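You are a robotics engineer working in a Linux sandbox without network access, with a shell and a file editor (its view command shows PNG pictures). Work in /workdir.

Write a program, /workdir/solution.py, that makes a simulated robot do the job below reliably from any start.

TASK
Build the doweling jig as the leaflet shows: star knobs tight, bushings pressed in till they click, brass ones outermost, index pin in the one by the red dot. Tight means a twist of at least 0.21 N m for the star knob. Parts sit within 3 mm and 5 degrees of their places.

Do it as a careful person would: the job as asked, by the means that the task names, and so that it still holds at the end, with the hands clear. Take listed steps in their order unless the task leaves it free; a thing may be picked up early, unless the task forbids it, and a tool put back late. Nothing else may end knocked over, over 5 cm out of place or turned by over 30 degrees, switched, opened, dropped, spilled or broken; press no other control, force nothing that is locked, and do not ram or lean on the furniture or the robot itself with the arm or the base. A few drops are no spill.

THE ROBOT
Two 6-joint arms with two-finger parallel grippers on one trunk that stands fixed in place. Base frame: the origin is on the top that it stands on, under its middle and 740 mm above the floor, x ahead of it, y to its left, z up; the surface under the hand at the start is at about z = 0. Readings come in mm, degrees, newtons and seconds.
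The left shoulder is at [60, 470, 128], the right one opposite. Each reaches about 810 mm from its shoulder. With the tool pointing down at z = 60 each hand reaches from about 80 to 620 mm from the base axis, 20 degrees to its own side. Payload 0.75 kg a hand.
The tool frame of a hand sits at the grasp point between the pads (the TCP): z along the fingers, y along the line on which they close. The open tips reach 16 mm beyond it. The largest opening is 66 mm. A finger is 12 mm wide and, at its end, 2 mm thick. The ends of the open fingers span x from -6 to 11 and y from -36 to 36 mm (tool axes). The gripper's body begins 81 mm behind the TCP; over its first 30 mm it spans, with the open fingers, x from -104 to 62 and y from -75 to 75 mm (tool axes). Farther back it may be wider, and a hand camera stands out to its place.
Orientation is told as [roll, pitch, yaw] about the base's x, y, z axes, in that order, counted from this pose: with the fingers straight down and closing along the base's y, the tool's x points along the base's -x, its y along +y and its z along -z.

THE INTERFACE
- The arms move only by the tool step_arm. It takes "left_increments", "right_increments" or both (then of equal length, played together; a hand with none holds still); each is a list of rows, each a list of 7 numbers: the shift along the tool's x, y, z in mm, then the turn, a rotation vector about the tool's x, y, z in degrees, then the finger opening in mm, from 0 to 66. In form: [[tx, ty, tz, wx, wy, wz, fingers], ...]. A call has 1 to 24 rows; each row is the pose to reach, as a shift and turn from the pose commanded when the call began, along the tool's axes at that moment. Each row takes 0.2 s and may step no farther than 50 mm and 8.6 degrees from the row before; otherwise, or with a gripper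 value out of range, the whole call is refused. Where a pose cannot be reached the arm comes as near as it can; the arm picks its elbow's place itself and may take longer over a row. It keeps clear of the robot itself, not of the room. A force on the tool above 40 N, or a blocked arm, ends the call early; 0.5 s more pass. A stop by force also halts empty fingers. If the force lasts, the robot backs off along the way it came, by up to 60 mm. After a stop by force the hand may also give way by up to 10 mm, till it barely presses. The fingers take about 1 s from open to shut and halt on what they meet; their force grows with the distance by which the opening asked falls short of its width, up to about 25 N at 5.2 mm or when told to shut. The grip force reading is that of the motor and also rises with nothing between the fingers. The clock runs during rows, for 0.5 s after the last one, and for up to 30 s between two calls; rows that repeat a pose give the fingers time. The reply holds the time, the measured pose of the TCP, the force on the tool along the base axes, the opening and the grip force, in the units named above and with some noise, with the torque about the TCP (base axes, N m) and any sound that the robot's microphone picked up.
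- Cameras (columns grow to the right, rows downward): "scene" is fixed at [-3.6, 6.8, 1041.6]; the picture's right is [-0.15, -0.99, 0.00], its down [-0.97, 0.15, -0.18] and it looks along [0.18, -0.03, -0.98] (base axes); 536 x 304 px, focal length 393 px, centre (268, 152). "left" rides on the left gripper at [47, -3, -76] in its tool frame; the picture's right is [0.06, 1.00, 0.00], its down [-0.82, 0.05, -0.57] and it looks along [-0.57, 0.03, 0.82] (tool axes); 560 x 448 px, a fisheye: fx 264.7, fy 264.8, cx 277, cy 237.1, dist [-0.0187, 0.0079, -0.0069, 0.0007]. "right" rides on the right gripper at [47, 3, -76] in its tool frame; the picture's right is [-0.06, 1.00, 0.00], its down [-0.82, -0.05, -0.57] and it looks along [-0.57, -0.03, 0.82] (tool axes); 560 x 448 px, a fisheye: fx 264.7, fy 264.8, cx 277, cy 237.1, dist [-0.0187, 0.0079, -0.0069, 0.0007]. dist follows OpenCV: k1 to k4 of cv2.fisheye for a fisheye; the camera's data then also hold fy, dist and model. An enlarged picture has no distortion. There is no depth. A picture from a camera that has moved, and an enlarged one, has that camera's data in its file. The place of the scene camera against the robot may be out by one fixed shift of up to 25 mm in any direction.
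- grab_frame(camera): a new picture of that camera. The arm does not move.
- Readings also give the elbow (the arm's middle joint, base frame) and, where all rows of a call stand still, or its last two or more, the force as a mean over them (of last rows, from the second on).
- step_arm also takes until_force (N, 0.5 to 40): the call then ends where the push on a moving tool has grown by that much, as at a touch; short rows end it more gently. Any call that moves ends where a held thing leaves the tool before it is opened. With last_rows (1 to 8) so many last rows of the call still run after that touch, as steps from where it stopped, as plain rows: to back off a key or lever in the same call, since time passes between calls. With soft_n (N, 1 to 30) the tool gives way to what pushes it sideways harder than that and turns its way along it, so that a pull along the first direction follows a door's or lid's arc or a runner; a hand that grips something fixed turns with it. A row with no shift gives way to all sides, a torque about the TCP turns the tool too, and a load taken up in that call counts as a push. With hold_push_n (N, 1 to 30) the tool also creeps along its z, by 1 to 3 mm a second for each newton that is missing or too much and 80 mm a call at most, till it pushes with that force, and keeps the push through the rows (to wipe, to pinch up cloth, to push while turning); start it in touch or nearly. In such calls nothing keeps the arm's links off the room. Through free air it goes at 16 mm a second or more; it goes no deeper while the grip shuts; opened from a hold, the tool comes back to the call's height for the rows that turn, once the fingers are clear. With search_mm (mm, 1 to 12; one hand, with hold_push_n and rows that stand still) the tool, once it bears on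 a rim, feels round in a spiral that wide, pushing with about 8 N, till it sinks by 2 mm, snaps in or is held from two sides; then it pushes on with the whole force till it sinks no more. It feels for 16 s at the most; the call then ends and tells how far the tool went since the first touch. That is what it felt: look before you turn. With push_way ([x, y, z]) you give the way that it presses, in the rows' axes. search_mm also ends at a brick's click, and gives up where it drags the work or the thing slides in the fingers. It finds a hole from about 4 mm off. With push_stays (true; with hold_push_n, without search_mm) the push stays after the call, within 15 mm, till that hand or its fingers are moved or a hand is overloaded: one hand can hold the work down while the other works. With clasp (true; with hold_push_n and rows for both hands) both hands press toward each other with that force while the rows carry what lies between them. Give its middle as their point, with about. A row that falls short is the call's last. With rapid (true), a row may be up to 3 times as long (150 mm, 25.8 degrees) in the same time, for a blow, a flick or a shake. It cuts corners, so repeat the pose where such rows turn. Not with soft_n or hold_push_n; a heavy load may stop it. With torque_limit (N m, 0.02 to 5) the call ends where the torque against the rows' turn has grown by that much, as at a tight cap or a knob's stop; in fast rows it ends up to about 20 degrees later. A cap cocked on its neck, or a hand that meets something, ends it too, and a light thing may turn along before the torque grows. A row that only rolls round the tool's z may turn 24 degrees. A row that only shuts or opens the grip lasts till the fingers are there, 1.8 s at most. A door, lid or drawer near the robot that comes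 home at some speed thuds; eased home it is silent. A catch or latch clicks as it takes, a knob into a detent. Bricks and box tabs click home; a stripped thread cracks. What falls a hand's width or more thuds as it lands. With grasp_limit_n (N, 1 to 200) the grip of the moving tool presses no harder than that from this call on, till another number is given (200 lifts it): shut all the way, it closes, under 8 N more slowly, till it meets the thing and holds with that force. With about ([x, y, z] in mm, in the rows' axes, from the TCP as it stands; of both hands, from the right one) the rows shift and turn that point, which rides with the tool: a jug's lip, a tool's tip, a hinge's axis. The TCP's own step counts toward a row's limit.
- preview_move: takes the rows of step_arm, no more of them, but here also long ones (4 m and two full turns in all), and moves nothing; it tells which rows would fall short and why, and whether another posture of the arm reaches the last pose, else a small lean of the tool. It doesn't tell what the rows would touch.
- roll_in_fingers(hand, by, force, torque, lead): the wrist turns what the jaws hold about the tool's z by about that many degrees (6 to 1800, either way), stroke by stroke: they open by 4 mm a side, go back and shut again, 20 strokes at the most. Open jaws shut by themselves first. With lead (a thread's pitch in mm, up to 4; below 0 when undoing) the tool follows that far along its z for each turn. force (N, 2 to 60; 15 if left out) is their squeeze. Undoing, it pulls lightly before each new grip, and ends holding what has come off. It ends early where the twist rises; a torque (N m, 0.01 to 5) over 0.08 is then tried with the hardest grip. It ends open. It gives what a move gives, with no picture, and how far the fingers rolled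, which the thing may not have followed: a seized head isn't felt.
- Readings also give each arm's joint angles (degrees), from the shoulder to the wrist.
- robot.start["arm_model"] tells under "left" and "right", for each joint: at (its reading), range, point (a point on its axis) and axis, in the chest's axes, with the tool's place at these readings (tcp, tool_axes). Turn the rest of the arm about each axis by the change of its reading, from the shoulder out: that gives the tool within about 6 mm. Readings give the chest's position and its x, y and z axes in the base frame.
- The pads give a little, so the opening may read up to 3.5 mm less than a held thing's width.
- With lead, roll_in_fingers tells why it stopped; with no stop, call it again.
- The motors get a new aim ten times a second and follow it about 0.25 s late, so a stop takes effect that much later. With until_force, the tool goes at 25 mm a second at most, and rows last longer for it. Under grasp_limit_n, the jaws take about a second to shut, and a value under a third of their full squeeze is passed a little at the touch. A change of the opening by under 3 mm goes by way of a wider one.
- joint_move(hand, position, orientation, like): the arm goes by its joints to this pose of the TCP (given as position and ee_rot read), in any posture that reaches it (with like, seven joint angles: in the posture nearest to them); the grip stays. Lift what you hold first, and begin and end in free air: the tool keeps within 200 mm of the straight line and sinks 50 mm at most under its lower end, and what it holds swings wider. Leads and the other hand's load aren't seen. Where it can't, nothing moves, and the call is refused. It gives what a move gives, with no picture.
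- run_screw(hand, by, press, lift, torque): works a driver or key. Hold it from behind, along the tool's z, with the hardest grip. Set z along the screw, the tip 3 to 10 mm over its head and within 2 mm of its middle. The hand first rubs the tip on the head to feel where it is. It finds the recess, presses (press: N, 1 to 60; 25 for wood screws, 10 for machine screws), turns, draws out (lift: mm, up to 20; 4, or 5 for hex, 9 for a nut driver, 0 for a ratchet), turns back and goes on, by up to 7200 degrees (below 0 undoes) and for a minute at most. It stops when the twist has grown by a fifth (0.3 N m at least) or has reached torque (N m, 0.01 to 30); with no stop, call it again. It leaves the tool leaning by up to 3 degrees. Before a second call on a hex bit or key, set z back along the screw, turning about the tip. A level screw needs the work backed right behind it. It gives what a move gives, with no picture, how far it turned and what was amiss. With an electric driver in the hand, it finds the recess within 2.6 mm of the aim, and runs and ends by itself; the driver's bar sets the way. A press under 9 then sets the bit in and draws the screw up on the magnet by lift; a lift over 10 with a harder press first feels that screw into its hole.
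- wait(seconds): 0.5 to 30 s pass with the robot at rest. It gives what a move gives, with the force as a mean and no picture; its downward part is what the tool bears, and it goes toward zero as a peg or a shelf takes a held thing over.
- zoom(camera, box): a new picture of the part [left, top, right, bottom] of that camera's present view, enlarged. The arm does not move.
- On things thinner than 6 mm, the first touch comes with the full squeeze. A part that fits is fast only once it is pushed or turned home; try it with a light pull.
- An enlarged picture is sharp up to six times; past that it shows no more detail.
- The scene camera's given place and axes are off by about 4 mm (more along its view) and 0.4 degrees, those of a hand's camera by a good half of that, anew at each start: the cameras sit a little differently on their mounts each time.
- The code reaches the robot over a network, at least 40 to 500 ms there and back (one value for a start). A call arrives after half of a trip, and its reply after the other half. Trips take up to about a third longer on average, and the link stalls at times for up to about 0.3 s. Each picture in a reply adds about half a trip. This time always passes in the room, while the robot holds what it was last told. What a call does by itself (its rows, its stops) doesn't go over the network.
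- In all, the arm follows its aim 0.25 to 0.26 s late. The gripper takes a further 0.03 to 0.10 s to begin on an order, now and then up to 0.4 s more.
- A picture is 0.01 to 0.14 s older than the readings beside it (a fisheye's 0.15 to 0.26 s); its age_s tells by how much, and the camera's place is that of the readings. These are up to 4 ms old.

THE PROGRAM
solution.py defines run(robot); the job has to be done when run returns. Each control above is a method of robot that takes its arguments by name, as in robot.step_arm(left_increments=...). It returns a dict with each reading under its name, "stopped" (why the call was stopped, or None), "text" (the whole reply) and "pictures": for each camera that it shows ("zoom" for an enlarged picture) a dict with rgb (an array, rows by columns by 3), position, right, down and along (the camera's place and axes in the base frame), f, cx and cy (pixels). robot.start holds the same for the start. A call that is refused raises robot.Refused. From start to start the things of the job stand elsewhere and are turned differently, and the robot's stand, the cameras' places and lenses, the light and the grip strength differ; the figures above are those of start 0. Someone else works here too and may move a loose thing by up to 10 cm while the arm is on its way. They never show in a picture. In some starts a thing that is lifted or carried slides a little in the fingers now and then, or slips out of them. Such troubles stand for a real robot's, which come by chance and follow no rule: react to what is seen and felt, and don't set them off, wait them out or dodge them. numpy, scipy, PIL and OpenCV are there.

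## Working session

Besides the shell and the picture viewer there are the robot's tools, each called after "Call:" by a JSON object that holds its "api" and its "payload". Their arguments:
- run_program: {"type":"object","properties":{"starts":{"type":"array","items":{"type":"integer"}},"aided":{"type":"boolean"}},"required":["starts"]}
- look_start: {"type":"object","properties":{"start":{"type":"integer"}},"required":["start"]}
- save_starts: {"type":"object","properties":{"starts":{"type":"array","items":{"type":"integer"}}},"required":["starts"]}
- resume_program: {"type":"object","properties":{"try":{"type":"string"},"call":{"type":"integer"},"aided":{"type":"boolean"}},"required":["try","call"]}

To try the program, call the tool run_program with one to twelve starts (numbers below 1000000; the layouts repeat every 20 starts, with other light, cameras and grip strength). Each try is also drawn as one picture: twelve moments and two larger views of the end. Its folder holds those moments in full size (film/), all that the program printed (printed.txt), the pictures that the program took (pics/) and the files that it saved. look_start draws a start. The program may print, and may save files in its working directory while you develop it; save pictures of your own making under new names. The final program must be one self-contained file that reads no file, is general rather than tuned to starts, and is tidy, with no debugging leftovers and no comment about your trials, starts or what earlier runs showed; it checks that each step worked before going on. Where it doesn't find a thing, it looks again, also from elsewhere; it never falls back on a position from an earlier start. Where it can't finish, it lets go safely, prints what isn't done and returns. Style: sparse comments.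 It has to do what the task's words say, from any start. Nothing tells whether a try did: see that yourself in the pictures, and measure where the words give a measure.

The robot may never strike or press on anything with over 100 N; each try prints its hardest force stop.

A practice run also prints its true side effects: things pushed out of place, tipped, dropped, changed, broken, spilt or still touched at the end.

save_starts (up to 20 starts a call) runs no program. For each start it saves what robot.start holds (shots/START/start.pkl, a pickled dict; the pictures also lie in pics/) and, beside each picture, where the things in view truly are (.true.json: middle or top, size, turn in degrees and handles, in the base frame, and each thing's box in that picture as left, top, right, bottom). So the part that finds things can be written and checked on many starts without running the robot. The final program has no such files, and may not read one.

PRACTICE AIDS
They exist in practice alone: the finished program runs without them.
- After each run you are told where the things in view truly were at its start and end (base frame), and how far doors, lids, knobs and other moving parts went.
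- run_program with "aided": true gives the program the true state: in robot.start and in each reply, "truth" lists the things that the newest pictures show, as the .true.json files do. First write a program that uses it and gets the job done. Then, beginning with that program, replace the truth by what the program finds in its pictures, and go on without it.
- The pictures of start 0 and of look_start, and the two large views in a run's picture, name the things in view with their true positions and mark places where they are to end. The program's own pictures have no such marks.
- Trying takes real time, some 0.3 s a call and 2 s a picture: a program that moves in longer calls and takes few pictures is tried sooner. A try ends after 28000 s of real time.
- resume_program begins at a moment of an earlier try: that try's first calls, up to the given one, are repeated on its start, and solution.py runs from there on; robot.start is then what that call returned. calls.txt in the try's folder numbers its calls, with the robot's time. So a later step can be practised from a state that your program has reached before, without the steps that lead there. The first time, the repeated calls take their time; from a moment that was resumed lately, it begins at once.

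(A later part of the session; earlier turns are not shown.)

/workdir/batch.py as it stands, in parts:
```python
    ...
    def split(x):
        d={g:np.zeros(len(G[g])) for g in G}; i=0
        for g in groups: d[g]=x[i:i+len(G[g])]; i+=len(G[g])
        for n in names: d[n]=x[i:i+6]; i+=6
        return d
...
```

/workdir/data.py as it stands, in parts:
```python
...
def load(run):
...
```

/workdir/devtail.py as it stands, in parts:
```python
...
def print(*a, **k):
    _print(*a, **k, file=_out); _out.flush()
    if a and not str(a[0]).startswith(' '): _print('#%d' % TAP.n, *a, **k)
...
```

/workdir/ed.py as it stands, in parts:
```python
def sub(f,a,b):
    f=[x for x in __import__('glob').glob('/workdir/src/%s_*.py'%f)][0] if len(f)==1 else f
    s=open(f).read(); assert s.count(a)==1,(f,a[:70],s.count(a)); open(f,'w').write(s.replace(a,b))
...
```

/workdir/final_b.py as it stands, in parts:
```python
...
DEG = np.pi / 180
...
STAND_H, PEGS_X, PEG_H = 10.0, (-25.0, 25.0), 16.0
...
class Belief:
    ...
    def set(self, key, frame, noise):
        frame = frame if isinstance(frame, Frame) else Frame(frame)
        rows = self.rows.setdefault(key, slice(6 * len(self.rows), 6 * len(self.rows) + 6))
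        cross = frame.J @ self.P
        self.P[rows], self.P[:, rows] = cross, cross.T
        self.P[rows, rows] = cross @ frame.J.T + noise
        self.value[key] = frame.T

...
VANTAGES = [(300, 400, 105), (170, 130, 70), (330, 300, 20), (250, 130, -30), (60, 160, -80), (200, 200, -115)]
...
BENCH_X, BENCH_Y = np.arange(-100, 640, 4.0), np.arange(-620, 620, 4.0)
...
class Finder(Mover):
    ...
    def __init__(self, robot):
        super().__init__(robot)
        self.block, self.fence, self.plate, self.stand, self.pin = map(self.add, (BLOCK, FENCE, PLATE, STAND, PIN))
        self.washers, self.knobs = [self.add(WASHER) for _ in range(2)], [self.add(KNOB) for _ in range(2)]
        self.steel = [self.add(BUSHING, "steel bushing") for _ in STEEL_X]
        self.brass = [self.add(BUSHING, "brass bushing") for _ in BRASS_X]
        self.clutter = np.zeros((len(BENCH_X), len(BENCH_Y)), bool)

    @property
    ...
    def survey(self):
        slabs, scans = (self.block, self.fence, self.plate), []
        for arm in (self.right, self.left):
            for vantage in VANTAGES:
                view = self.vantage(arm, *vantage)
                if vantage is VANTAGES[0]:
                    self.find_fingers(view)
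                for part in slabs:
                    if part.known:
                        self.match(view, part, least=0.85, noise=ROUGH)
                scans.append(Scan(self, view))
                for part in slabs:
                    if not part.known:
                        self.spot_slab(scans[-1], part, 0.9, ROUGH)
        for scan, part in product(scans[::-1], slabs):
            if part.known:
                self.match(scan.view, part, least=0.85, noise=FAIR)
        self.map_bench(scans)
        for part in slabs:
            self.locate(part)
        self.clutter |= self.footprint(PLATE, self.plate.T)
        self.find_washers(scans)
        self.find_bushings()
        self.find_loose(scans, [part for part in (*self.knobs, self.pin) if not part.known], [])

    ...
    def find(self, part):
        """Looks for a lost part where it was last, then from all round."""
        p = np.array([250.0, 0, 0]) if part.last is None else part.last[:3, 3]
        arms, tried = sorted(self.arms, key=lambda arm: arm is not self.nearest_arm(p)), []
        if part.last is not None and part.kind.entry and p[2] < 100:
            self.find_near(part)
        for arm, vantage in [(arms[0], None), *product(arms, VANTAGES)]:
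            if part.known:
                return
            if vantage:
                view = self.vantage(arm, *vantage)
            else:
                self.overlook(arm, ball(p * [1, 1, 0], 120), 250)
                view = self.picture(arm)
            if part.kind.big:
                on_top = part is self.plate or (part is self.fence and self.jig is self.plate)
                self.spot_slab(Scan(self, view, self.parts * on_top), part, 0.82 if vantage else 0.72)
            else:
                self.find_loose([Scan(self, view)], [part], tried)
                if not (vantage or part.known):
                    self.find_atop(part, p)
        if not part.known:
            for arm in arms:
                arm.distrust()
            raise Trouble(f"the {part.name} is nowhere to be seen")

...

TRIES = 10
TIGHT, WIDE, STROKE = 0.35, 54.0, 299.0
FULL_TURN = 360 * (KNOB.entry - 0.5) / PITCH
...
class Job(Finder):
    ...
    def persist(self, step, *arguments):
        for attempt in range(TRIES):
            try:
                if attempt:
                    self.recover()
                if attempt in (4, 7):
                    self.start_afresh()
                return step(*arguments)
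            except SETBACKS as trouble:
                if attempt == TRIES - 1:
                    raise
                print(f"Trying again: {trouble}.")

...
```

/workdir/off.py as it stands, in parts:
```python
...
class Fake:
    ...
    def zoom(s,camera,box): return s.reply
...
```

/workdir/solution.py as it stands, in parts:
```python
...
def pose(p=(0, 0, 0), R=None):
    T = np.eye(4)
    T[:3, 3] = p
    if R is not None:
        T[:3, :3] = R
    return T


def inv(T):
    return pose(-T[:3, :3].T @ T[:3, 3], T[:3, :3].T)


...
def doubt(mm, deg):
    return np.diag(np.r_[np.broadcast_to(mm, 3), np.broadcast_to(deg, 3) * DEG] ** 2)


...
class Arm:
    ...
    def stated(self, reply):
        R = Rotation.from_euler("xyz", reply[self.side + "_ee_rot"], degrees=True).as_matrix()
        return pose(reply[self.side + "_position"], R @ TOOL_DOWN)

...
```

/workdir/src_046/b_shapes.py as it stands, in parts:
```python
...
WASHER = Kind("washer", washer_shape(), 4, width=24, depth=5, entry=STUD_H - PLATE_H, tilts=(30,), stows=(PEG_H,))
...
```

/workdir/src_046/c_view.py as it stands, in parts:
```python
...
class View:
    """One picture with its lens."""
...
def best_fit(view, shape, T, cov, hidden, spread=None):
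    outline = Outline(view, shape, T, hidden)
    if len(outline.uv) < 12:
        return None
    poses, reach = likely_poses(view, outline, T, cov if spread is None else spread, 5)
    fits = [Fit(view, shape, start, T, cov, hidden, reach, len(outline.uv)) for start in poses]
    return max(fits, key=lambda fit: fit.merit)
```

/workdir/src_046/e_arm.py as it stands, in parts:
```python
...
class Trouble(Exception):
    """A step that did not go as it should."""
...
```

```bash
cd /workdir; cat src/d_*.py src/f_*.py; cat runs/047_start285/printed.txt | head -30; ls runs/047_start285/pics | wc -l; ls runs/047_start285/pics | sed -n 1,140p | grep png | tr '\n' ' '
```

```text
# ---------------------------------------------------------------- what is known

SLOTS = 25


def doubt(mm, deg):
    return np.diag(np.r_[np.broadcast_to(mm, 3), np.broadcast_to(deg, 3) * DEG] ** 2)


def adjoint(T):
    A = np.zeros((6, 6))
    A[:3, :3] = A[3:, 3:] = T[:3, :3]
    A[:3, 3:] = skew(T[:3, 3]) @ T[:3, :3]
    return A


class Frame:
    """A pose, with how it depends on the unknowns."""

    def __init__(self, T, J=None):
        self.T, self.J = T, np.zeros((6, 6 * SLOTS)) if J is None else J

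    def __matmul__(self, other):
        other = other if isinstance(other, Frame) else Frame(other)
        return Frame(self.T @ other.T, adjoint(inv(other.T)) @ self.J + other.J)

    def inverse(self):
        return Frame(inv(self.T), -adjoint(self.T) @ self.J)


class Belief:
    """One Kalman filter over the arms' errors and the parts' poses."""

    def __init__(self):
        self.value, self.rows = {}, {}
        self.P = np.zeros((6 * SLOTS, 6 * SLOTS))

    def pick(self, key):
        return np.eye(6, 6 * SLOTS, self.rows[key].start)

    def frame(self, key):
        return Frame(self.value[key], self.pick(key))

    def set(self, key, frame, noise):
        frame = frame if isinstance(frame, Frame) else Frame(frame)
        rows = self.rows.setdefault(key, slice(6 * len(self.rows), 6 * len(self.rows) + 6))
        cross = frame.J @ self.P
        self.P[rows], self.P[:, rows] = cross, cross.T
        self.P[rows, rows] = cross @ frame.J.T + noise
        self.value[key] = frame.T

    def loosen(self, key, noise):
        self.P[self.rows[key], self.rows[key]] += noise

    def fade(self, key, kept, noise):
        value = nudge(kept * gap(np.eye(4), self.value[key]))
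        self.set(key, Frame(value, kept * self.pick(key)), (1 - kept * kept) * noise)

    def cov(self, frame):
        return frame.J @ self.P @ frame.J.T

    def observe(self, predict, T, H, b, noise):
        """Takes in a measured pose T with information H and gradient b."""
        before, dx = dict(self.value), np.zeros(len(self.P))
        for _ in range(3):
            frame = predict()
            gain = self.P @ frame.J.T @ np.linalg.inv(np.eye(6) + H @ (self.cov(frame) + noise))
            dx = gain @ (b + H @ (gap(frame.T, T) + frame.J @ dx))
            for key, value in before.items():
                d = dx[self.rows[key]]
                self.value[key] = value + d if value.ndim == 1 else value @ nudge(d)
        self.P -= gain @ H @ frame.J @ self.P
        self.P = (self.P + self.P.T) / 2


class Part:
    """A thing whose pose is kept against what carries it: the table, a hand or another part."""

    def __init__(self, belief, kind, name):
        self.belief, self.kind, self.shape, self.name = belief, kind, kind.shape, name
        self.parent, self.known, self.last = None, False, None
        self.seat, self.turned, self.fast, self.company = None, 0.0, False, []

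    def frame(self):
        own = self.belief.frame(self)
        return self.parent.frame() @ own if self.parent else own

    @property
    def T(self):
        return self.frame().T

    @property
    def local(self):
        return self.belief.value[self]

    @property
    def root(self):
        """The part that has to move for this one to move."""
        return self.parent.root if isinstance(self.parent, Part) else self

    @property
    def placed(self):
        return self.known and self.root.known

    @property
    def held(self):
        return self.known and self.parent is not None and not isinstance(self.parent, Part)

    def cloud(self):
        return apply(self.T, self.shape.cloud())

    def put(self, parent, T, noise):
        self.parent, self.known = parent, True
        self.belief.set(self, T, noise)

    def hand_to(self, parent, noise):
        self.put(parent, parent.frame().inverse() @ self.frame() if parent else self.frame(), noise)

    def turn(self, deg):
        """Names another of its like sides the front."""
        self.put(self.parent, self.belief.frame(self) @ flat(0, 0, 0, deg), 0)

    def lose(self):
        if self.known:
            self.last = self.T
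            self.hand_to(None, doubt(1, 1))
        self.known = False

    def loosen(self, mm, deg):
        self.belief.loosen(self, doubt(mm, deg))

    def rests(self):
        """Takes in that the part stands upright on the table."""
        T = self.T
        level = pose([*T[:2, 3], self.kind.height], align(T[:3, 2], UP) @ T[:3, :3])
        H = np.diag([0, 0, 1 / 0.2 ** 2, 1 / (0.1 * DEG) ** 2, 1 / (0.1 * DEG) ** 2, 0])
        self.belief.observe(self.frame, level, H, np.zeros(6), 0)


# ---------------------------------------------------------------- the cell

NUDGED = doubt([4, 4, 0.05], [0.02, 0.02, 3])
SLID = doubt([2.5, 0.4, 2.5], [1.5, 7, 3])
EXACT, FAIR, ROUGH = doubt(0.1, 0.03), doubt(0.5, 0.15), doubt(1.5, 0.4)


class Cell:
    """The robot, its cameras and the parts."""

    def __init__(self, robot):
        self.robot, self.belief, self.parts = robot, Belief(), []
        self.left, self.right = self.arms = [Arm(self, side) for side in ("left", "right")]
        self.leaflets, self.wall, self.clicks = [], self.right.shoulder[1] - 85, 0

    def add(self, kind, name=None):
        self.parts.append(Part(self.belief, kind, name or kind.name))
        return self.parts[-1]

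    @property
    def pole(self):
        return pose(np.mean([arm.shoulder - arm.points[1] for arm in self.arms], 0))

    def solids(self, skip=()):
        return ([(POLE, self.pole)] + [(ARM_BASE, flat(*arm.shoulder[:2], 0)) for arm in self.arms]
                + [(LEAFLET, T) for T in self.leaflets]
                + [(part.shape, part.T) for part in self.parts if part.placed and part not in skip])

    def call(self, name, **arguments):
        try:
            reply = getattr(self.robot, name)(**arguments)
        except self.robot.Refused as refusal:
            raise Trouble(f"{name} was refused: {refusal}") from refusal
        if "left_position" in reply:
            for arm in self.arms:
                arm.read(reply)
            heard = reply["text"].partition("heard:")[2].partition("\n")[0]
            self.clicks += "snap" in heard or "click" in heard
        return reply

    def picture(self, arm, around=None):
        """A picture from a hand: the whole view, or one enlarged to hold these points."""
        if around is None:
            view = View(self.call("grab_frame", camera=arm.side)["pictures"][arm.side])
        else:
            lens = arm.fisheye
            uv = lens.project(apply(inv(arm.camera().T), around))
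            half = np.clip(np.ptp(uv, axis=0).max() / 2 + 12, 48, 200)
            middle = np.clip((uv.min(0) + uv.max(0)) / 2, half, np.array([lens.w, lens.h]) - half)
            box = [int(x) for x in (*(middle - half), *(middle + half))]
            view = View(self.call("zoom", camera=arm.side, box=box)["pictures"]["zoom"])
        view.arm, view.q, view.white = arm, arm.q, arm.white
        view.opening = arm.opening + (1.5 if arm.held else 0)
        return view

    def screen(self, view, skip=(), slack=-0.3):
        """A test for points, in the camera's frame, that the fingers or other things cover."""
        camera, mount = view.arm.camera(view.q).T, self.belief.value[view.arm.side, "mount"]
        others = Group([(shape, inv(camera) @ T) for shape, T in self.solids(skip)])
        return lambda X: behind_fingers(mount[:3, 3], apply(mount, X), view.opening) | others.hides(np.zeros(3), X, slack)

    def take_in(self, view, part, fit, noise=EXACT):
        self.belief.observe(lambda: view.arm.camera(view.q).inverse() @ part.frame(), fit.T, fit.H, fit.b, noise)

    def fit_whole(self, view, part, noise, move=np.eye(4)):
        """Fits a part and its company, as they would lie after a move."""
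        group = [part] + [other for other in part.company if other.known and other.root is part.root]
        shape = Group([(other.shape, inv(part.T) @ other.T) for other in group])
        seen = view.arm.camera(view.q).inverse() @ move @ part.frame()
        return best_fit(view, shape, seen.T, self.belief.cov(seen) + doubt(0.23, 0.04) + noise, self.screen(view, group))

    def match(self, view, part, upset=None, least=0.5, noise=EXACT):
        """Refines a part's pose, allowing for an `upset` of it. False: it isn't there; None: it is out of view."""
        fit = self.fit_whole(view, part, noise)
        if fit is None:
            return None
        if upset is not None and (fit.quality < 0.88 or fit.surprise > 15):
            moves = part.frame().J[:, self.belief.rows[part.root]]
            other = self.fit_whole(view, part, noise + moves @ upset @ moves.T)
            if other.bears_out(least) and other.merit > fit.merit + 0.05:
                self.belief.loosen(part.root, upset)
                fit = other
        if fit.bears_out(least):
            self.take_in(view, part, fit, noise)
        return fit.bears_out(least)

    def probe(self, view, kind, guess, noise, aimed=50.0, skip=()):
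        """Fits a shape at a guessed frame whose bearing in this view is good to `aimed` mm."""
        seen = view.arm.camera(view.q).inverse() @ guess
        cov = self.belief.cov(seen) + noise
        ray, H = unit(inv(seen.T)[:3, 3]), np.zeros((6, 6))
        H[:3, :3] = (np.eye(3) - np.outer(ray, ray)) / aimed ** 2
        return best_fit(view, kind.shape, seen.T, cov, self.screen(view, skip), np.linalg.inv(np.linalg.inv(cov) + H))

    def find_fingers(self, view):
        """Learns from the fingertips how the camera sits on its hand."""
        def predict():
            return self.belief.frame((view.arm.side, "mount")).inverse()
        guess = predict()
        fit = best_fit(view, finger_shape(view.opening), guess.T, self.belief.cov(guess) + doubt(0.2, 0.05),
                       lambda X: np.zeros(len(X), bool))
        if fit is not None and fit.bears_out(0.5):
            self.belief.observe(predict, fit.T, fit.H, fit.b, doubt(0.25, 0.3))
Trying again: the left arm stopped in row 11 (left hand): the held thing left the tool; the commanded pose is now the measured one.
Trying again: the washer is nowhere to be seen.
Trying again: the washer is nowhere to be seen.
Trying again: the washer is nowhere to be seen.
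Trying again: the washer is nowhere to be seen.
Trying again: the washer is nowhere to be seen.
Trying again: the washer is nowhere to be seen.
Trying again: the washer is nowhere to be seen.
Trying again: the washer is nowhere to be seen.
Stopped: the washer is nowhere to be seen. Not done: washer, washer, star knob, star knob, steel bushing, steel bushing, steel bushing, steel bushing, brass bushing, brass bushing, index pin.
1082
000_left.png 000_right.png 000_scene.png 004_right.png 006_right.png 009_right.png 011_right.png 014_right.png 016_right.png 022_left.png 024_left.png 027_left.png 029_left.png 032_left.png 034_left.png 037_zoom.png 042_right.png 043_zoom.png 046_right.png 047_zoom.png 050_zoom.png 052_zoom.png 055_zoom.png 058_right.png 067_right.png 069_right.png 075_right.png 080_left.png 083_left.png 092_left.png 095_left.png 097_left.png 099_left.png 1000_right.png 1003_zoom.png 1005_zoom.png 1007_zoom.png 1010_zoom.png 1013_zoom.png 1015_right.png 1018_zoom.png 101_left.png 1020_zoom.png 1024_zoom.png 1026_right.png 1029_zoom.png 1032_zoom.png 1034_right.png 1038_zoom.png 1040_zoom.png 1045_right.png 1049_zoom.png 1052_zoom.png 1054_left.png 1057_zoom.png 1060_zoom.png 1063_zoom.png 1065_zoom.png 1067_zoom.png 1070_left.png 1071_zoom.png 1074_right.png 1075_zoom.png 1077_right.png 1078_zoom.png 1080_right.png 1081_zoom.png 1084_left.png 1086_left.png 1089_zoom.png 
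```

```bash
cd /workdir; cat runs/047_start278/printed.txt; grep -n "left the tool" runs/047_start285/calls.txt | head -3 | cut -c1-200; awk 'NR>=100 && NR<=175' runs/047_start285/calls.txt | cut -c1-90; cat tile.py | head -30; grep -n "def distrust" -A14 src/e_arm.py; grep -n "def __init__" -A32 src/e_arm.py; grep -n "^WASHER" -A4 src/b_shapes.py
```

```text
Trying again: the bushing block is not where it was.
Trying again: the bushing block is not where it was.
Trying again: the bushing block is not where it was.
Trying again: the bushing block is not where it was.
Trying again: the bushing block is not where it was.
Trying again: the bushing block is not where it was.
Trying again: the washer stand is nowhere to be seen.
Trying again: the bushing block is not where it was.
Trying again: the bushing block is not where it was.
Stopped: the bushing block is not where it was. Not done: looking round, fence, plate, washer, washer, star knob, star knob, steel bushing, steel bushing, steel bushing, steel bushing, brass bushing, brass bushing, index pin.
100 203.2 s wait
101 205.0 s step_arm
102 206.9 s step_arm
103 209.0 s step_arm
104 209.1 s zoom
105 212.3 s step_arm
106 212.3 s grab_frame
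107 214.8 s step_arm
108 214.9 s zoom
109 219.9 s step_arm
110 219.9 s grab_frame
111 220.1 s zoom
112 223.1 s step_arm
113 223.2 s grab_frame
114 223.4 s zoom
115 226.4 s step_arm
116 226.5 s grab_frame
117 226.6 s zoom
118 229.6 s step_arm
119 229.7 s grab_frame
120 229.9 s zoom
121 234.6 s step_arm
122 234.7 s grab_frame
123 234.8 s zoom
124 238.8 s step_arm
125 241.6 s step_arm
126 241.7 s grab_frame
127 241.8 s zoom
128 246.0 s step_arm
129 246.0 s grab_frame
130 246.2 s zoom
131 250.3 s step_arm
132 250.4 s grab_frame
133 250.5 s zoom
134 255.6 s step_arm
135 259.6 s step_arm
136 259.6 s grab_frame
137 262.9 s step_arm
138 263.0 s zoom
139 269.2 s step_arm
140 269.3 s grab_frame
141 271.9 s step_arm
142 272.0 s zoom
143 277.5 s step_arm
144 277.5 s zoom
145 281.9 s step_arm
146 281.9 s zoom
147 286.2 s step_arm
148 286.3 s zoom
149 291.2 s step_arm
150 291.3 s zoom
151 296.8 s step_arm
152 296.9 s grab_frame
153 300.1 s step_arm
154 300.2 s zoom
155 305.7 s step_arm
156 305.8 s grab_frame
157 310.0 s step_arm
158 310.1 s grab_frame
159 314.8 s step_arm
160 319.0 s step_arm
161 319.1 s zoom
162 324.6 s step_arm
163 324.7 s zoom
164 331.8 s step_arm
165 331.8 s grab_frame
166 334.8 s step_arm
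167 334.9 s zoom
168 340.9 s step_arm
169 340.9 s zoom
170 349.4 s step_arm
171 353.4 s step_arm
172 353.5 s grab_frame
173 358.2 s step_arm
174 358.3 s grab_frame
175 362.3 s step_arm
import sys,cv2,numpy as np
out=sys.argv[1]; nc=int(sys.argv[2]); fs=[f for f in sys.argv[3:] if __import__("os").path.exists(f)]
ims=[cv2.imread(f) for f in fs]
h=max(i.shape[0] for i in ims); w=max(i.shape[1] for i in ims)
T=[]
for f,i in zip(fs,ims):
    i=cv2.copyMakeBorder(i,0,h-i.shape[0],0,w-i.shape[1],0)
    cv2.putText(i,f.split('/')[-1][:-4],(3,14),0,0.5,(0,255,255),1)
    T.append(i)
while len(T)%nc: T.append(np.zeros_like(T[0]))
m=np.vstack([np.hstack(T[r:r+nc]) for r in range(0,len(T),nc)])
W=int(__import__("os").environ.get("W",1300)); s=min(1,W/m.shape[1],W/m.shape[0])
if s<1: m=cv2.resize(m,None,fx=s,fy=s,interpolation=cv2.INTER_AREA)
cv2.imwrite(out,m)
94:    def distrust(self):
95-        """Lets new pictures overrule what has been learnt of how the arm stands."""
96-        self.belief.loosen((self.side, "base"), doubt([2, 2, 3.5], [0.5, 0.5, 0]))
97-        self.belief.loosen((self.side, "joints"), np.eye(6) * (0.3 * DEG) ** 2)
98-
99-    def frame(self, q=None):
100-        belief, side = self.belief, self.side
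101-        T, J = self.chain((self.q if q is None else q) + belief.value[side, "joints"])
102-        links = Frame(pose(-self.points[1]) @ T, J @ belief.pick((side, "joints")))
103-        return belief.frame((side, "base")) @ links @ belief.frame((side, "flex")) @ belief.frame((side, "noise"))
104-
105-    @property
106-    def T(self):
107-        return self.frame().T
108-
34:    def __init__(self, cell, side):
35-        self.cell, self.belief, self.side = cell, cell.belief, side
36-        start = cell.robot.start
37-        model = start["arm_model"][side]
38-        chest = pose(start["chest position"], np.array(start["chest axes"]).T)
39-        self.zero = np.array(model["at"])[JOINTS] * DEG
40-        self.range = np.array(model["range"])[JOINTS] * DEG
41-        self.points = apply(chest, np.array(model["point"])[JOINTS])
42-        self.axes = unit(np.array(model["axis"])[JOINTS] @ chest[:3, :3].T)
43-        U, _, Vt = np.linalg.svd(np.array(model["tool_axes"]).T)
44-        self.tip = chest @ pose(model["tcp"], U @ Vt)
45-        self.fisheye = View(start["pictures"][side])
46-        self.mount = inv(self.stated(start)) @ self.fisheye.stated
47-        knuckles = np.vstack([self.fisheye.rgb[280:330, u:u + 40].reshape(-1, 3) for u in (20, 500)]).mean(0) + 1
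48-        self.white = knuckles / knuckles.mean()
49-        self.belief.set((side, "base"), pose(self.points[1]), doubt([8, 6, 3], [0.4, 0.4, 0.01]))
50-        self.belief.set((side, "joints"), np.zeros(6), np.diag(np.array([1, 0.5, 0.5, 2.7, 2.7, 2.7]) * DEG) ** 2)
51-        self.belief.set((side, "mount"), self.mount, doubt([2, 2, 3], 0.3))
52-        self.belief.set((side, "flex"), np.eye(4), doubt(0.4, 0.08))
53-        self.q, self.anchor, self.asked, self.squeeze = self.zero, self.zero, OPEN, FIRM
54-        self.held, self.parked, self.missed = None, False, []
55-        self.read(start)
56-        self.forget_command()
57-
58-    def chain(self, q):
59-        """The tool's pose for these joint angles, and its Jacobian in the tool's axes."""
60-        T, points, axes = np.eye(4), [], []
61-        for p, a, angle in zip(self.points, self.axes, q - self.zero):
62-            points.append(apply(T, p))
63-            axes.append(T[:3, :3] @ a)
64-            R = turn(a * angle)
65-            T = T @ pose(p - R @ p, R)
66-        T, axes = T @ self.tip, np.array(axes)
234:WASHER = Kind("washer", washer_shape(), 4, width=24, depth=5, entry=STUD_H - PLATE_H, tilts=(30,), stows=(PEG_H,))
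235-KNOB = Kind("star knob", knob_shape(), 24, 60, width=30, depth=16, entry=STUD_H - PLATE_H - 4, offset=0, lean=0,
236-            give=4.5, tilts=(62, 90), stows=(33,), plain=0.58)
237-BUSHING = Kind("bushing", bushing_shape(), 21, width=17, depth=7, draw=17, entry=PLATE_H, sunk=PLATE_H, lean=20,
238-               tilts=(90,), stows=(HEAD_H,))
```

```bash
cd /workdir; cat > wchk.py <<'E'
import json,glob,os,sys,numpy as np,cv2
from PIL import Image, ImageDraw
d='runs/047_start285/pics'
P=np.array([171,155,2.])
fs=sorted(glob.glob(d+'/*.png'),key=lambda f:int(os.path.basename(f).split('_')[0]))
out=[]
for f in fs:
    n=int(os.path.basename(f).split('_')[0])
    if n<105 or n>330: continue
    j=json.load(open(f[:-4]+'.json'))
    v=P-np.array(j['position']); x,y,z=(v@np.array(j[k]) for k in('right','down','along'))
    if z<=0: continue
    im=Image.open(f).convert('RGB')
    if 'zoom' in f:
        u,w=j['cx']+j['f']*x/z, j['cy']+j['f']*y/z
    else:
        r=np.hypot(x,y);t=np.arctan2(r,z);u,w=j['cx']+j['f']*t*x/r,j['cy']+j['f']*t*y/r
    if 0<u<im.width and 0<w<im.height:
        dr=ImageDraw.Draw(im);dr.ellipse([u-25,w-25,u+25,w+25],outline='red');dr.text((5,5),os.path.basename(f),fill='red')
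        out.append(im.resize((400,320)))
print(len(out))
out=out[:20]
W=Image.new('RGB',(2000,1280))
for k,im in enumerate(out): W.paste(im,(400*(k%5),320*(k//5)))
W.save('view/w285.png')
E
python wchk.py
```

```text
35
```

View /workdir/view/w285.png

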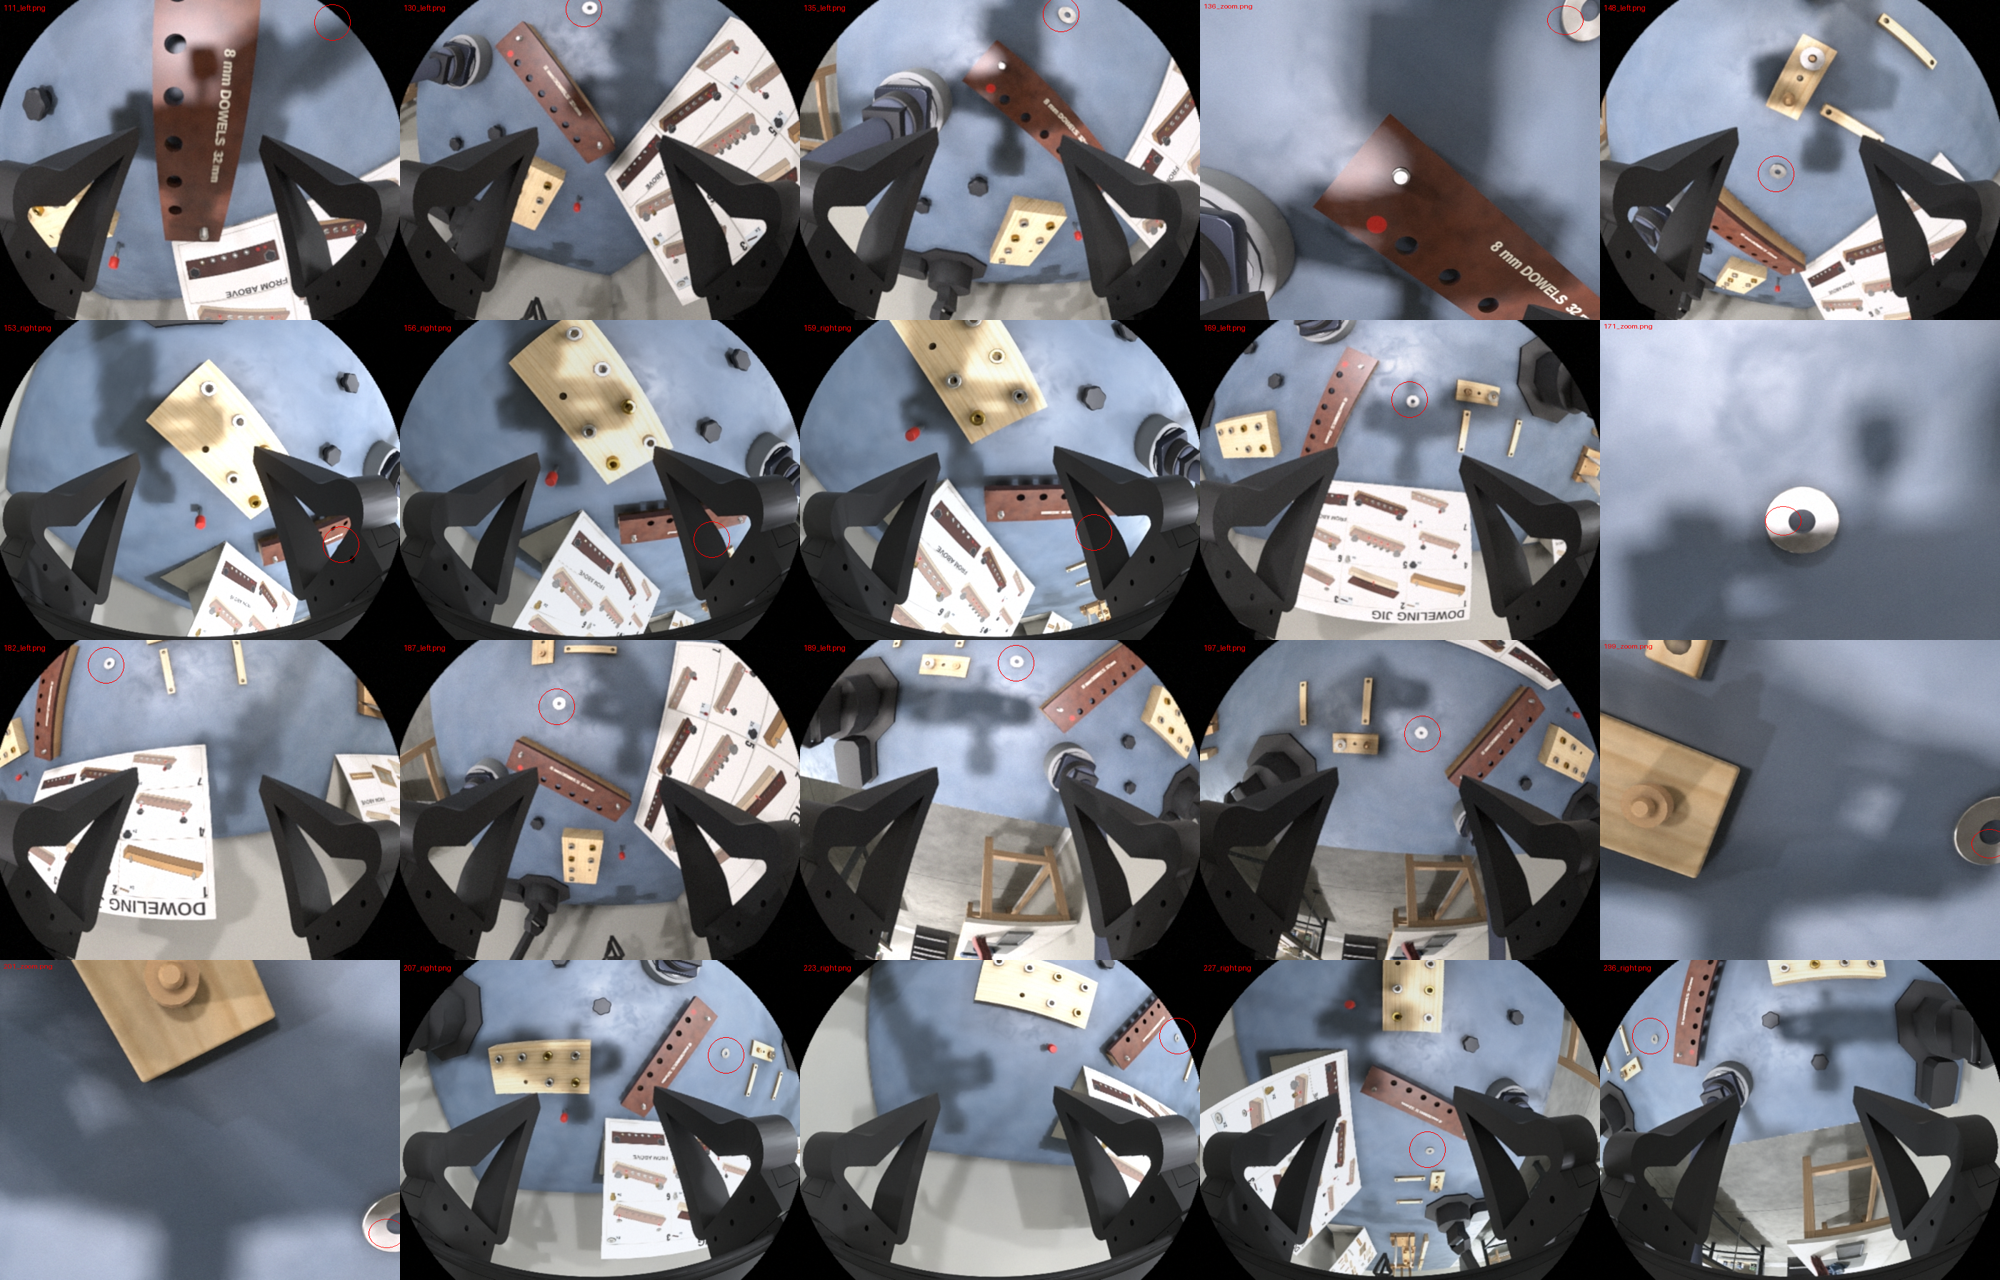

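```bash
cd /workdir; sed -n 60,184p src/c_view.py; grep -n "def washer_shape" -A8 src/b_shapes.py; grep -n "class Kind" -A50 src/b_shapes.py; cat > wfit.py <<'E'
import json,glob,os,sys,numpy as np
from PIL import Image
import solution as S
d='runs/047_start285/pics'
P=np.array([171,155,4.])
fs=sorted(glob.glob(d+'/*zoom.png'),key=lambda f:int(os.path.basename(f).split('_')[0]))
for f in fs:
    n=int(os.path.basename(f).split('_')[0])
    if n<105 or n>900: continue
    j=json.load(open(f[:-4]+'.json'))
    v=P-np.array(j['position']); x,y,z=(v@np.array(j[k]) for k in('right','down','along'))
    if z<=0: continue
    u,w=j['cx']+j['f']*x/z, j['cy']+j['f']*y/z
    rgb=np.array(Image.open(f).convert('RGB'))
    if not(60<u<rgb.shape[1]-60 and 60<w<rgb.shape[0]-60): continue
    view=S.View(dict(j,rgb=rgb)); view.white=np.ones(3)
    T=S.inv(view.stated)@S.pose(P)
    for cov in (S.doubt([12,12,0.7],[2.5,2.5,8]),S.doubt([12,12,10],[4,4,8])):
        fit=S.best_fit(view,S.WASHER.shape,T,cov,lambda X:np.zeros(len(X),bool))
        print(n,'q %.2f n %d br %.1f sur %.1f'%(fit.quality,fit.count,fit.breadth,fit.surprise),(view.stated@fit.T)[:3,3].round(1))
E
timeout 100 python wfit.py
```

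```text
        """How surely each pixel lies on a sharp edge, for eight directions of its normal."""
        if self._maps is None:
            fine, soft = (cv2.GaussianBlur(self.tones, (0, 0), s) for s in (0.9, 3.5))
            gx, gy = (cv2.Sobel(fine - 0.7 * soft, cv2.CV_32F, *d, scale=1 / 8) for d in ((1, 0), (0, 1)))
            xx, xy, yy = (gx * gx).sum(2), (gx * gy).sum(2), (gy * gy).sum(2)
            size = np.sqrt(xx + yy)
            normal = np.arctan2(2 * xy, xx - yy)
            strength = size * size / (size * size + (2.5 * np.median(size) + 0.03) ** 2)
            strength *= size > 0.75 * cv2.dilate(size, np.ones((3, 3), np.uint8))
            self._maps = np.stack([255 * strength * np.maximum(np.cos(normal - k * np.pi / 4), 0) ** 2
                                   for k in range(8)]).astype(np.uint8)
        return self._maps

    def nearest_edges(self, uv, normal, reach):
        """Offset, contrast and polarity of the best edge within `reach` pixels along each normal."""
        s = np.arange(-reach - 2, reach + 2.01, 0.5)
        along = normal[:, ::-1] * [-1, 1]
        grid = uv[:, None] + s[None, :, None] * normal[:, None]
        profile = sum(self.sample(self.tones, grid + k * along[:, None]) for k in (-1.2, 0, 1.2)) / 3
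        slope = 2 * ndimage.gaussian_filter1d(profile, 1.4, axis=1, order=1, mode="nearest")
        size = np.linalg.norm(slope, axis=2)
        peak = (size[:, 1:-1] >= size[:, :-2]) & (size[:, 1:-1] > size[:, 2:]) & (abs(s[1:-1]) <= reach)
        merit = peak * size[:, 1:-1] / (size[:, 1:-1] + 0.5) * np.exp(-0.5 * (s[1:-1] / reach) ** 2)
        i, k = np.arange(len(uv)), merit.argmax(1) + 1
        a, b, c = size[i, k - 1], size[i, k], size[i, k + 1]
        offset = s[k] + 0.25 * np.clip((a - c) / np.minimum(a - 2 * b + c, -1e-9), -2, 2)
        return offset, b * (merit.max(1) > 0), np.sign(slope[i, k].sum(1))


class Outline:
    """A shape's visible edges in one view, for a guess of its pose in the camera's frame."""

    def __init__(self, view, shape, T, hidden, spacing=7.0):
        eye = inv(T)[:3, 3]
        X, along = shape.edges(eye, max(spacing * np.linalg.norm(eye) / view.f[0], 0.4))
        inside = apply(T, X)
        keep = (inside[:, 2] > 10) & view.shows(view.project(inside)) & ~shape.hides(eye, X) & ~hidden(inside)
        keep &= np.linalg.norm(np.cross(unit(X - eye), along), axis=1) > 0.15
        self.X, inside = X[keep], inside[keep]
        self.uv = view.project(inside)
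        t = unit(view.project(apply(T, self.X + 0.05 * along[keep])) - self.uv)
        self.normal = t[:, ::-1] * [1, -1]
        steps = np.diag([1e-2] * 3 + [1e-4] * 3)
        self.flow = np.stack([(view.project(apply(T @ nudge(d), self.X)) - self.uv) / d.sum() for d in steps], -1)
        self.J = np.einsum("ni,nij->nj", self.normal, self.flow)
        # The few points on a bar's ends count as much as the many on its sides.
        across = unit(self.J[:, :2])
        share = ((across @ np.linalg.inv(across.T @ across + 5 * np.eye(2))) * across).sum(1) + 1e-9
        self.share = share / max(share.sum(), 1e-9)


def likely_poses(view, outline, T, cov, count):
    """Tries the outline at all places that `cov` allows and gives the best few."""
    pick = np.searchsorted(np.cumsum(outline.share), (np.arange(110) + 0.5) / 110)
    uv, normal, flow = outline.uv[pick], outline.normal[pick], outline.flow[pick]
    root = np.linalg.cholesky(cov + 1e-12 * np.eye(6))
    _, sizes, modes = np.linalg.svd((flow @ root).reshape(-1, 6) / np.sqrt(len(uv)), full_matrices=False)
    cell, nodes = 1.0, np.zeros((1, 0))
    while np.prod(np.maximum(5 * sizes / cell, 1)) > 40000:
        cell *= 1.08
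    for size in np.maximum(sizes, 1e-6):
        steps = np.arange(-int(3.4 * size / cell), 3.4 * size / cell) * cell / size
        nodes = np.c_[np.repeat(nodes, len(steps), 0), np.tile(steps, len(nodes))]
        nodes = nodes[(nodes ** 2).sum(1) < 12]
    moves = nodes @ modes @ root.T
    blot = np.ones((2 * int(cell * 0.65) + 1,) * 2, np.uint8)
    maps = np.stack([cv2.dilate(m, blot) for m in view.edge_maps()]) / np.float32(255)
    maps -= maps.mean(0) * 0.8
    maps[:, [0, -1]] = maps[:, :, [0, -1]] = 0.1
    way = np.rint(np.arctan2(normal[:, 1], normal[:, 0]) / (np.pi / 8)).astype(int) % 8
    u, v = (np.clip(np.float32(uv[:, k] + 0.5) + np.float32(moves) @ np.float32(flow[:, k].T), 0, size - 1).astype(np.int16)
            for k, size in enumerate((view.w, view.h)))
    score = maps[way, v, u].mean(1) - 0.004 * (nodes ** 2).sum(1)
    poses, least = [], score.max() - 0.12
    while len(poses) < count and score.max() > least:
        poses.append(T @ nudge(moves[score.argmax()]))
        score[np.linalg.norm((nodes - nodes[score.argmax()]) * sizes, axis=1) < 1.5 * cell + 0.8] = -9
    return poses, max(2.5, 1.6 * cell)


class Fit:
    """A shape pulled onto the picture's edges, held back by what was known of its pose."""

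    def __init__(self, view, shape, T, prior, cov, hidden, reach, expected):
        self.T, self.count = T, 0
        self.quality = self.breadth = self.surprise = self.merit = 0.0
        hold = np.zeros((7, 7))
        hold[:6, :6] = np.linalg.inv(cov + 1e-12 * np.eye(6))
        hold[6, 6] = 1 / 0.25 ** 2
        for reach in [r for r in reach * 0.65 ** np.arange(8) if r > 2] + [2.0, 2.0]:
            outline = Outline(view, shape, self.T, hidden)
            if len(outline.uv) < 12:
                return
            offset, contrast, polarity = view.nearest_edges(outline.uv, outline.normal, reach)
            # The seventh unknown is how far glare moves all edges toward their dark side.
            J = np.c_[outline.J, polarity]
            trust = np.clip((contrast - 0.05) / 0.3, 0, 1) * min(1, 60 / len(J)) / 0.4 ** 2
            back, d = np.r_[gap(self.T, prior), 0], np.zeros(7)
            for k in range(8):
                weight = trust / (1 + ((offset - J @ d) / max(0.6 * reach * 0.75 ** k, 0.7)) ** 2) ** 2
                H, b = J.T @ (weight[:, None] * J), J.T @ (weight * offset)
                d = np.linalg.solve(H + hold, b + hold @ back)
            self.T = self.T @ nudge(d[:6])
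        b, glare = b - H[:, :6] @ d[:6], H[6, 6] + hold[6, 6]
        self.H = H[:6, :6] - np.outer(H[:6, 6], H[6, :6]) / glare
        self.b = b[:6] - H[:6, 6] * b[6] / glare
        self.X, self.count = outline.X, len(J)
        self.met = (abs(offset - J @ d) < 0.9) * np.clip((contrast - 0.05) / 0.15, 0, 1)
        self.quality = self.met @ outline.share
        self.breadth = np.linalg.eigvalsh(outline.normal.T * self.met @ outline.normal)[0]
        back = gap(self.T, prior)
        self.surprise = back @ hold[:6, :6] @ back
        self.merit = self.quality * min(1, self.count / expected) ** 0.5 - 0.003 * self.surprise

    def bears_out(self, least):
        return self.quality >= least and self.surprise < 30


def best_fit(view, shape, T, cov, hidden, spread=None):
    outline = Outline(view, shape, T, hidden)
    if len(outline.uv) < 12:
        return None
    poses, reach = likely_poses(view, outline, T, cov if spread is None else spread, 5)
    fits = [Fit(view, shape, start, T, cov, hidden, reach, len(outline.uv)) for start in poses]
    return max(fits, key=lambda fit: fit.merit)
221:def washer_shape():
222-    return Shape().lathe(0, 0, [(12.1, -3.7), (12.1, -0.4), (11.7, 0)], smooth=[-0.4]).rim(0, 0, 0, 4.4)
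223-
224-
225-def stand_shape():
226-    shape = Shape().box(90, 40, -STAND_H, 0)
227-    for x in PEGS_X:
228-        shape.drum(x, 0, 4, 0, PEG_H - 5)
229-    return shape
127:class Kind:
128-    """A sort of part. It looks the same every `period` degrees (0: round), is gripped `depth` below its top,
129-    give or take `give`, has to be drawn `draw` out of its store and meets its seat `entry` above its final place,
130-    with the fingers at most `lean` off its axis. Once fallen, it may lie at `tilts` or stick in a thing,
131-    standing out by `stows`, and counts as found where a share `plain` of its edges shows."""
132-    name: str
133-    shape: Shape
134-    height: float
135-    period: float = 0.0
136-    width: float = 0.0
137-    depth: float = 0.0
138-    draw: float = 8.0
139-    entry: float = 0.0
140-    offset: float = 3.5
141-    sunk: float = 0.0
142-    lean: float = 45.0
143-    give: float = np.inf
144-    tilts: tuple = ()
145-    stows: tuple = ()
146-    plain: float = 0.7
147-
148-    @property
149-    def opening(self):
150-        return min(1.3 * self.width + 6, OPEN)
151-
152-    @property
153-    def big(self):
154-        return self.period >= 180
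155-
156-    def clearance(self, grip):
157-        """How far above its seat the part has to stay for the fingertips to keep off what lies below."""
158-        tips = apply(inv(grip), [(x, 0, TIP_Z) for x in TIP_X])
159-        return lack(tips[:, 2].min() + self.height - self.sunk, 1.5)
160-
161-    def grip(self, lean):
162-        """The part's pose between fingers that lean by so many degrees against its axis."""
163-        pad = min(self.depth / 2, 4)
164-        return pose([self.offset, 0, TIP_Z - pad], turn([0, lean * DEG, 0]) @ TOOL_DOWN) @ pose([0, 0, self.depth - pad])
165-
166-    def suits(self, grip):
167-        """Whether the part can be set in when it lies so between the fingers."""
168-        off = grip[:3, 3] - self.grip(0)[:3, 3]
169-        if self.lean == 0 and np.linalg.norm(off[:2]) > 3:
170-            return False
171-        return 180 - tilt_of(grip) < self.lean + 4 and abs(off[2]) < self.give
172-
173-    @property
174-    def mark(self):
175-        """The point at which it shows most."""
176-        return np.array([0, 0, -min(self.height, PIN_HEAD_H) / 2])
177-
171 q 0.66 n 106 br 31.6 sur 13.8 [173.6 160.4   2.5]
171 q 0.66 n 107 br 31.9 sur 3.5 [173.7 160.4   1.2]
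297 q 0.67 n 106 br 32.5 sur 11.1 [173.9 160.7   2.7]
297 q 0.66 n 115 br 35.5 sur 1.5 [174.  160.7   2. ]
425 q 0.62 n 110 br 29.9 sur 5.4 [173.3 160.5   3.4]
425 q 0.63 n 107 br 28.7 sur 2.6 [173.6 160.4   0.8]
```

```bash
cd /workdir; cp -r src src_047; cat > p1.py <<'E'
from ed import *
sub('b','''tilts=(30,), stows=(PEG_H,))''','''tilts=(30,),
              stows=(PEG_H,), plain=0.58)''')
sub('e','''        self.belief.set((side, "base"), pose(self.points[1]), doubt([8, 6, 3], [0.4, 0.4, 0.01]))
        self.belief.set((side, "joints"), np.zeros(6), np.diag(np.array([1, 0.5, 0.5, 2.7, 2.7, 2.7]) * DEG) ** 2)
        self.belief.set((side, "mount"), self.mount, doubt([2, 2, 3], 0.3))
        self.belief.set((side, "flex"), np.eye(4), doubt(0.4, 0.08))
''','''        self.unlearn()
''')
sub('e','''    def distrust(self):''','''    def unlearn(self):
        """Takes the arm and its camera to be as stated, give or take their usual errors."""
        belief, side = self.belief, self.side
        belief.set((side, "base"), pose(self.points[1]), doubt([8, 6, 3], [0.4, 0.4, 0.01]))
        belief.set((side, "joints"), np.zeros(6), np.diag(np.array([1, 0.5, 0.5, 2.7, 2.7, 2.7]) * DEG) ** 2)
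        belief.set((side, "mount"), self.mount, doubt([2, 2, 3], 0.3))
        belief.set((side, "flex"), np.eye(4), doubt(0.4, 0.08))

    def distrust(self):''')
sub('i','''        slabs, scans = (self.block, self.fence, self.plate), []
        for arm in (self.right, self.left):
            for vantage in VANTAGES:
''','''        """Looks round from scratch. Each time it begins at another place, as a poor first sight can mislead."""
        slabs, scans, first = (self.block, self.fence, self.plate), [], 2 * self.surveys % len(VANTAGES)
        self.surveys += 1
        for part in self.parts:
            part.known, part.last = False, None
        for arm in self.arms:
            arm.unlearn()
        for arm in (self.right, self.left):
            for vantage in VANTAGES[first:] + VANTAGES[:first]:
''')
sub('i','''        self.clutter = np.zeros((len(BENCH_X), len(BENCH_Y)), bool)
''','''        self.clutter, self.surveys = np.zeros((len(BENCH_X), len(BENCH_Y)), bool), 0
''')
sub('i','''            raise Trouble(f"the {part.name} is nowhere to be seen")''','''            raise Lost(f"the {part.name} is nowhere to be seen")''')
sub('j','''        for attempt in range(TRIES):
            try:''','''        searches = 0
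        for attempt in range(TRIES):
            try:''')
sub('j','''                if attempt == TRIES - 1:
                    raise''','''                searches += isinstance(trouble, Lost)
                if attempt == TRIES - 1 or searches == SEARCHES:
                    raise''')
sub('j','''TRIES = 10
''','''TRIES, SEARCHES = 10, 3
''')
E
python p1.py; grep -n "class Trouble" -A8 src/*.py; grep -n "def stated\|def read" -A14 src/e_arm.py | head -50; cat dev.py | head -70; ls runs/047_start278/pics | grep png | head -24 | tr '\n' ' '; cd runs/047_start278/pics; W=2000 python /workdir/tile.py /workdir/view/s278.png 4 $(ls [0-9][0-9][0-9]_*.png | grep -v "^000" | head -16)
```

```text
src/e_arm.py:15:class Trouble(Exception):
src/e_arm.py-16-    """A step that did not go as it should."""
src/e_arm.py-17-
src/e_arm.py-18-
src/e_arm.py-19-SETBACKS = (Trouble, np.linalg.LinAlgError)
src/e_arm.py-20-
src/e_arm.py-21-
src/e_arm.py-22-def facing(p, heading):
src/e_arm.py-23-    return pose(p, yawed(heading) @ TOOL_DOWN)
75:    def stated(self, reply):
76-        R = Rotation.from_euler("xyz", reply[self.side + "_ee_rot"], degrees=True).as_matrix()
77-        return pose(reply[self.side + "_position"], R @ TOOL_DOWN)
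78-
79:    def read(self, reply):
80-        stated = self.stated(reply)
81-        self.opening = reply[self.side + "_gripper_width"]
82-        self.twist = abs(reply[self.side + "_moment"] @ stated[:3, 2])
83-        way = gap(self.chain(self.q)[0], stated)
84-        kept = np.exp(-np.linalg.norm(way[:3]) / 250 - np.linalg.norm(way[3:]) / (80 * DEG))
85-        self.belief.fade((self.side, "flex"), kept, doubt(0.4, 0.08))
86-        self.belief.set((self.side, "noise"), np.eye(4), doubt(0.12, 0.05))
87-        angles = np.array(reply[self.side + "_joint angles"])[JOINTS] * DEG
88-        T, J = self.chain(angles)
89-        self.q = angles + J.T @ np.linalg.solve(J @ J.T + doubt(0.15, 0.01) / DEG ** 2, gap(T, stated))
90-
91-    def unlearn(self):
92-        """Takes the arm and its camera to be as stated, give or take their usual errors."""
93-        belief, side = self.belief, self.side
import glob as _g
for _f in sorted(_g.glob('/workdir/src/[a-d]_*.py')): exec(open(_f).read())
from data import *
np.set_printoptions(suppress=True,linewidth=200,precision=2)
def mkview(p): return View(dict(p,rgb=rgb(p)))
def truth(L,name): return [t for t in L[0][2]['truth'] if t['name']==name]
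def overlay(v,fits,k=1):
    im=cv2.resize(v.rgb,None,fx=k,fy=k,interpolation=cv2.INTER_CUBIC)[:,:,::-1].copy()
    for f in fits:
        if f is None or not f.count: continue
        for u,m in zip(v.project(apply(f.T,f.X)),f.met):
            cv2.circle(im,tuple(int(x) for x in np.round(((u+.5)*k-.5)*16)),14,(0,255,0) if m>.5 else (0,0,255),-1,cv2.LINE_AA,4)
    return im
def sheet(ims,nc,out='view/a.png',maxw=1700):
    h=max(i.shape[0] for i in ims); w=max(i.shape[1] for i in ims)
    ims=[cv2.copyMakeBorder(i,0,h-i.shape[0],0,w-i.shape[1],0) for i in ims]
    while len(ims)%nc: ims.append(ims[0]*0)
    m=np.vstack([np.hstack(ims[i:i+nc]) for i in range(0,len(ims),nc)]); s=min(1,maxw/m.shape[1],maxw/m.shape[0])
    cv2.imwrite(out,cv2.resize(m,None,fx=s,fy=s,interpolation=cv2.INTER_AREA))
000_left.png 000_right.png 000_scene.png 004_right.png 007_right.png 009_right.png 012_right.png 015_right.png 017_right.png 023_left.png 026_left.png 028_left.png 031_left.png 033_left.png 036_left.png 039_zoom.png 044_right.png 048_right.png 051_right.png 053_right.png 056_right.png 058_right.png 061_right.png 066_left.png 
```

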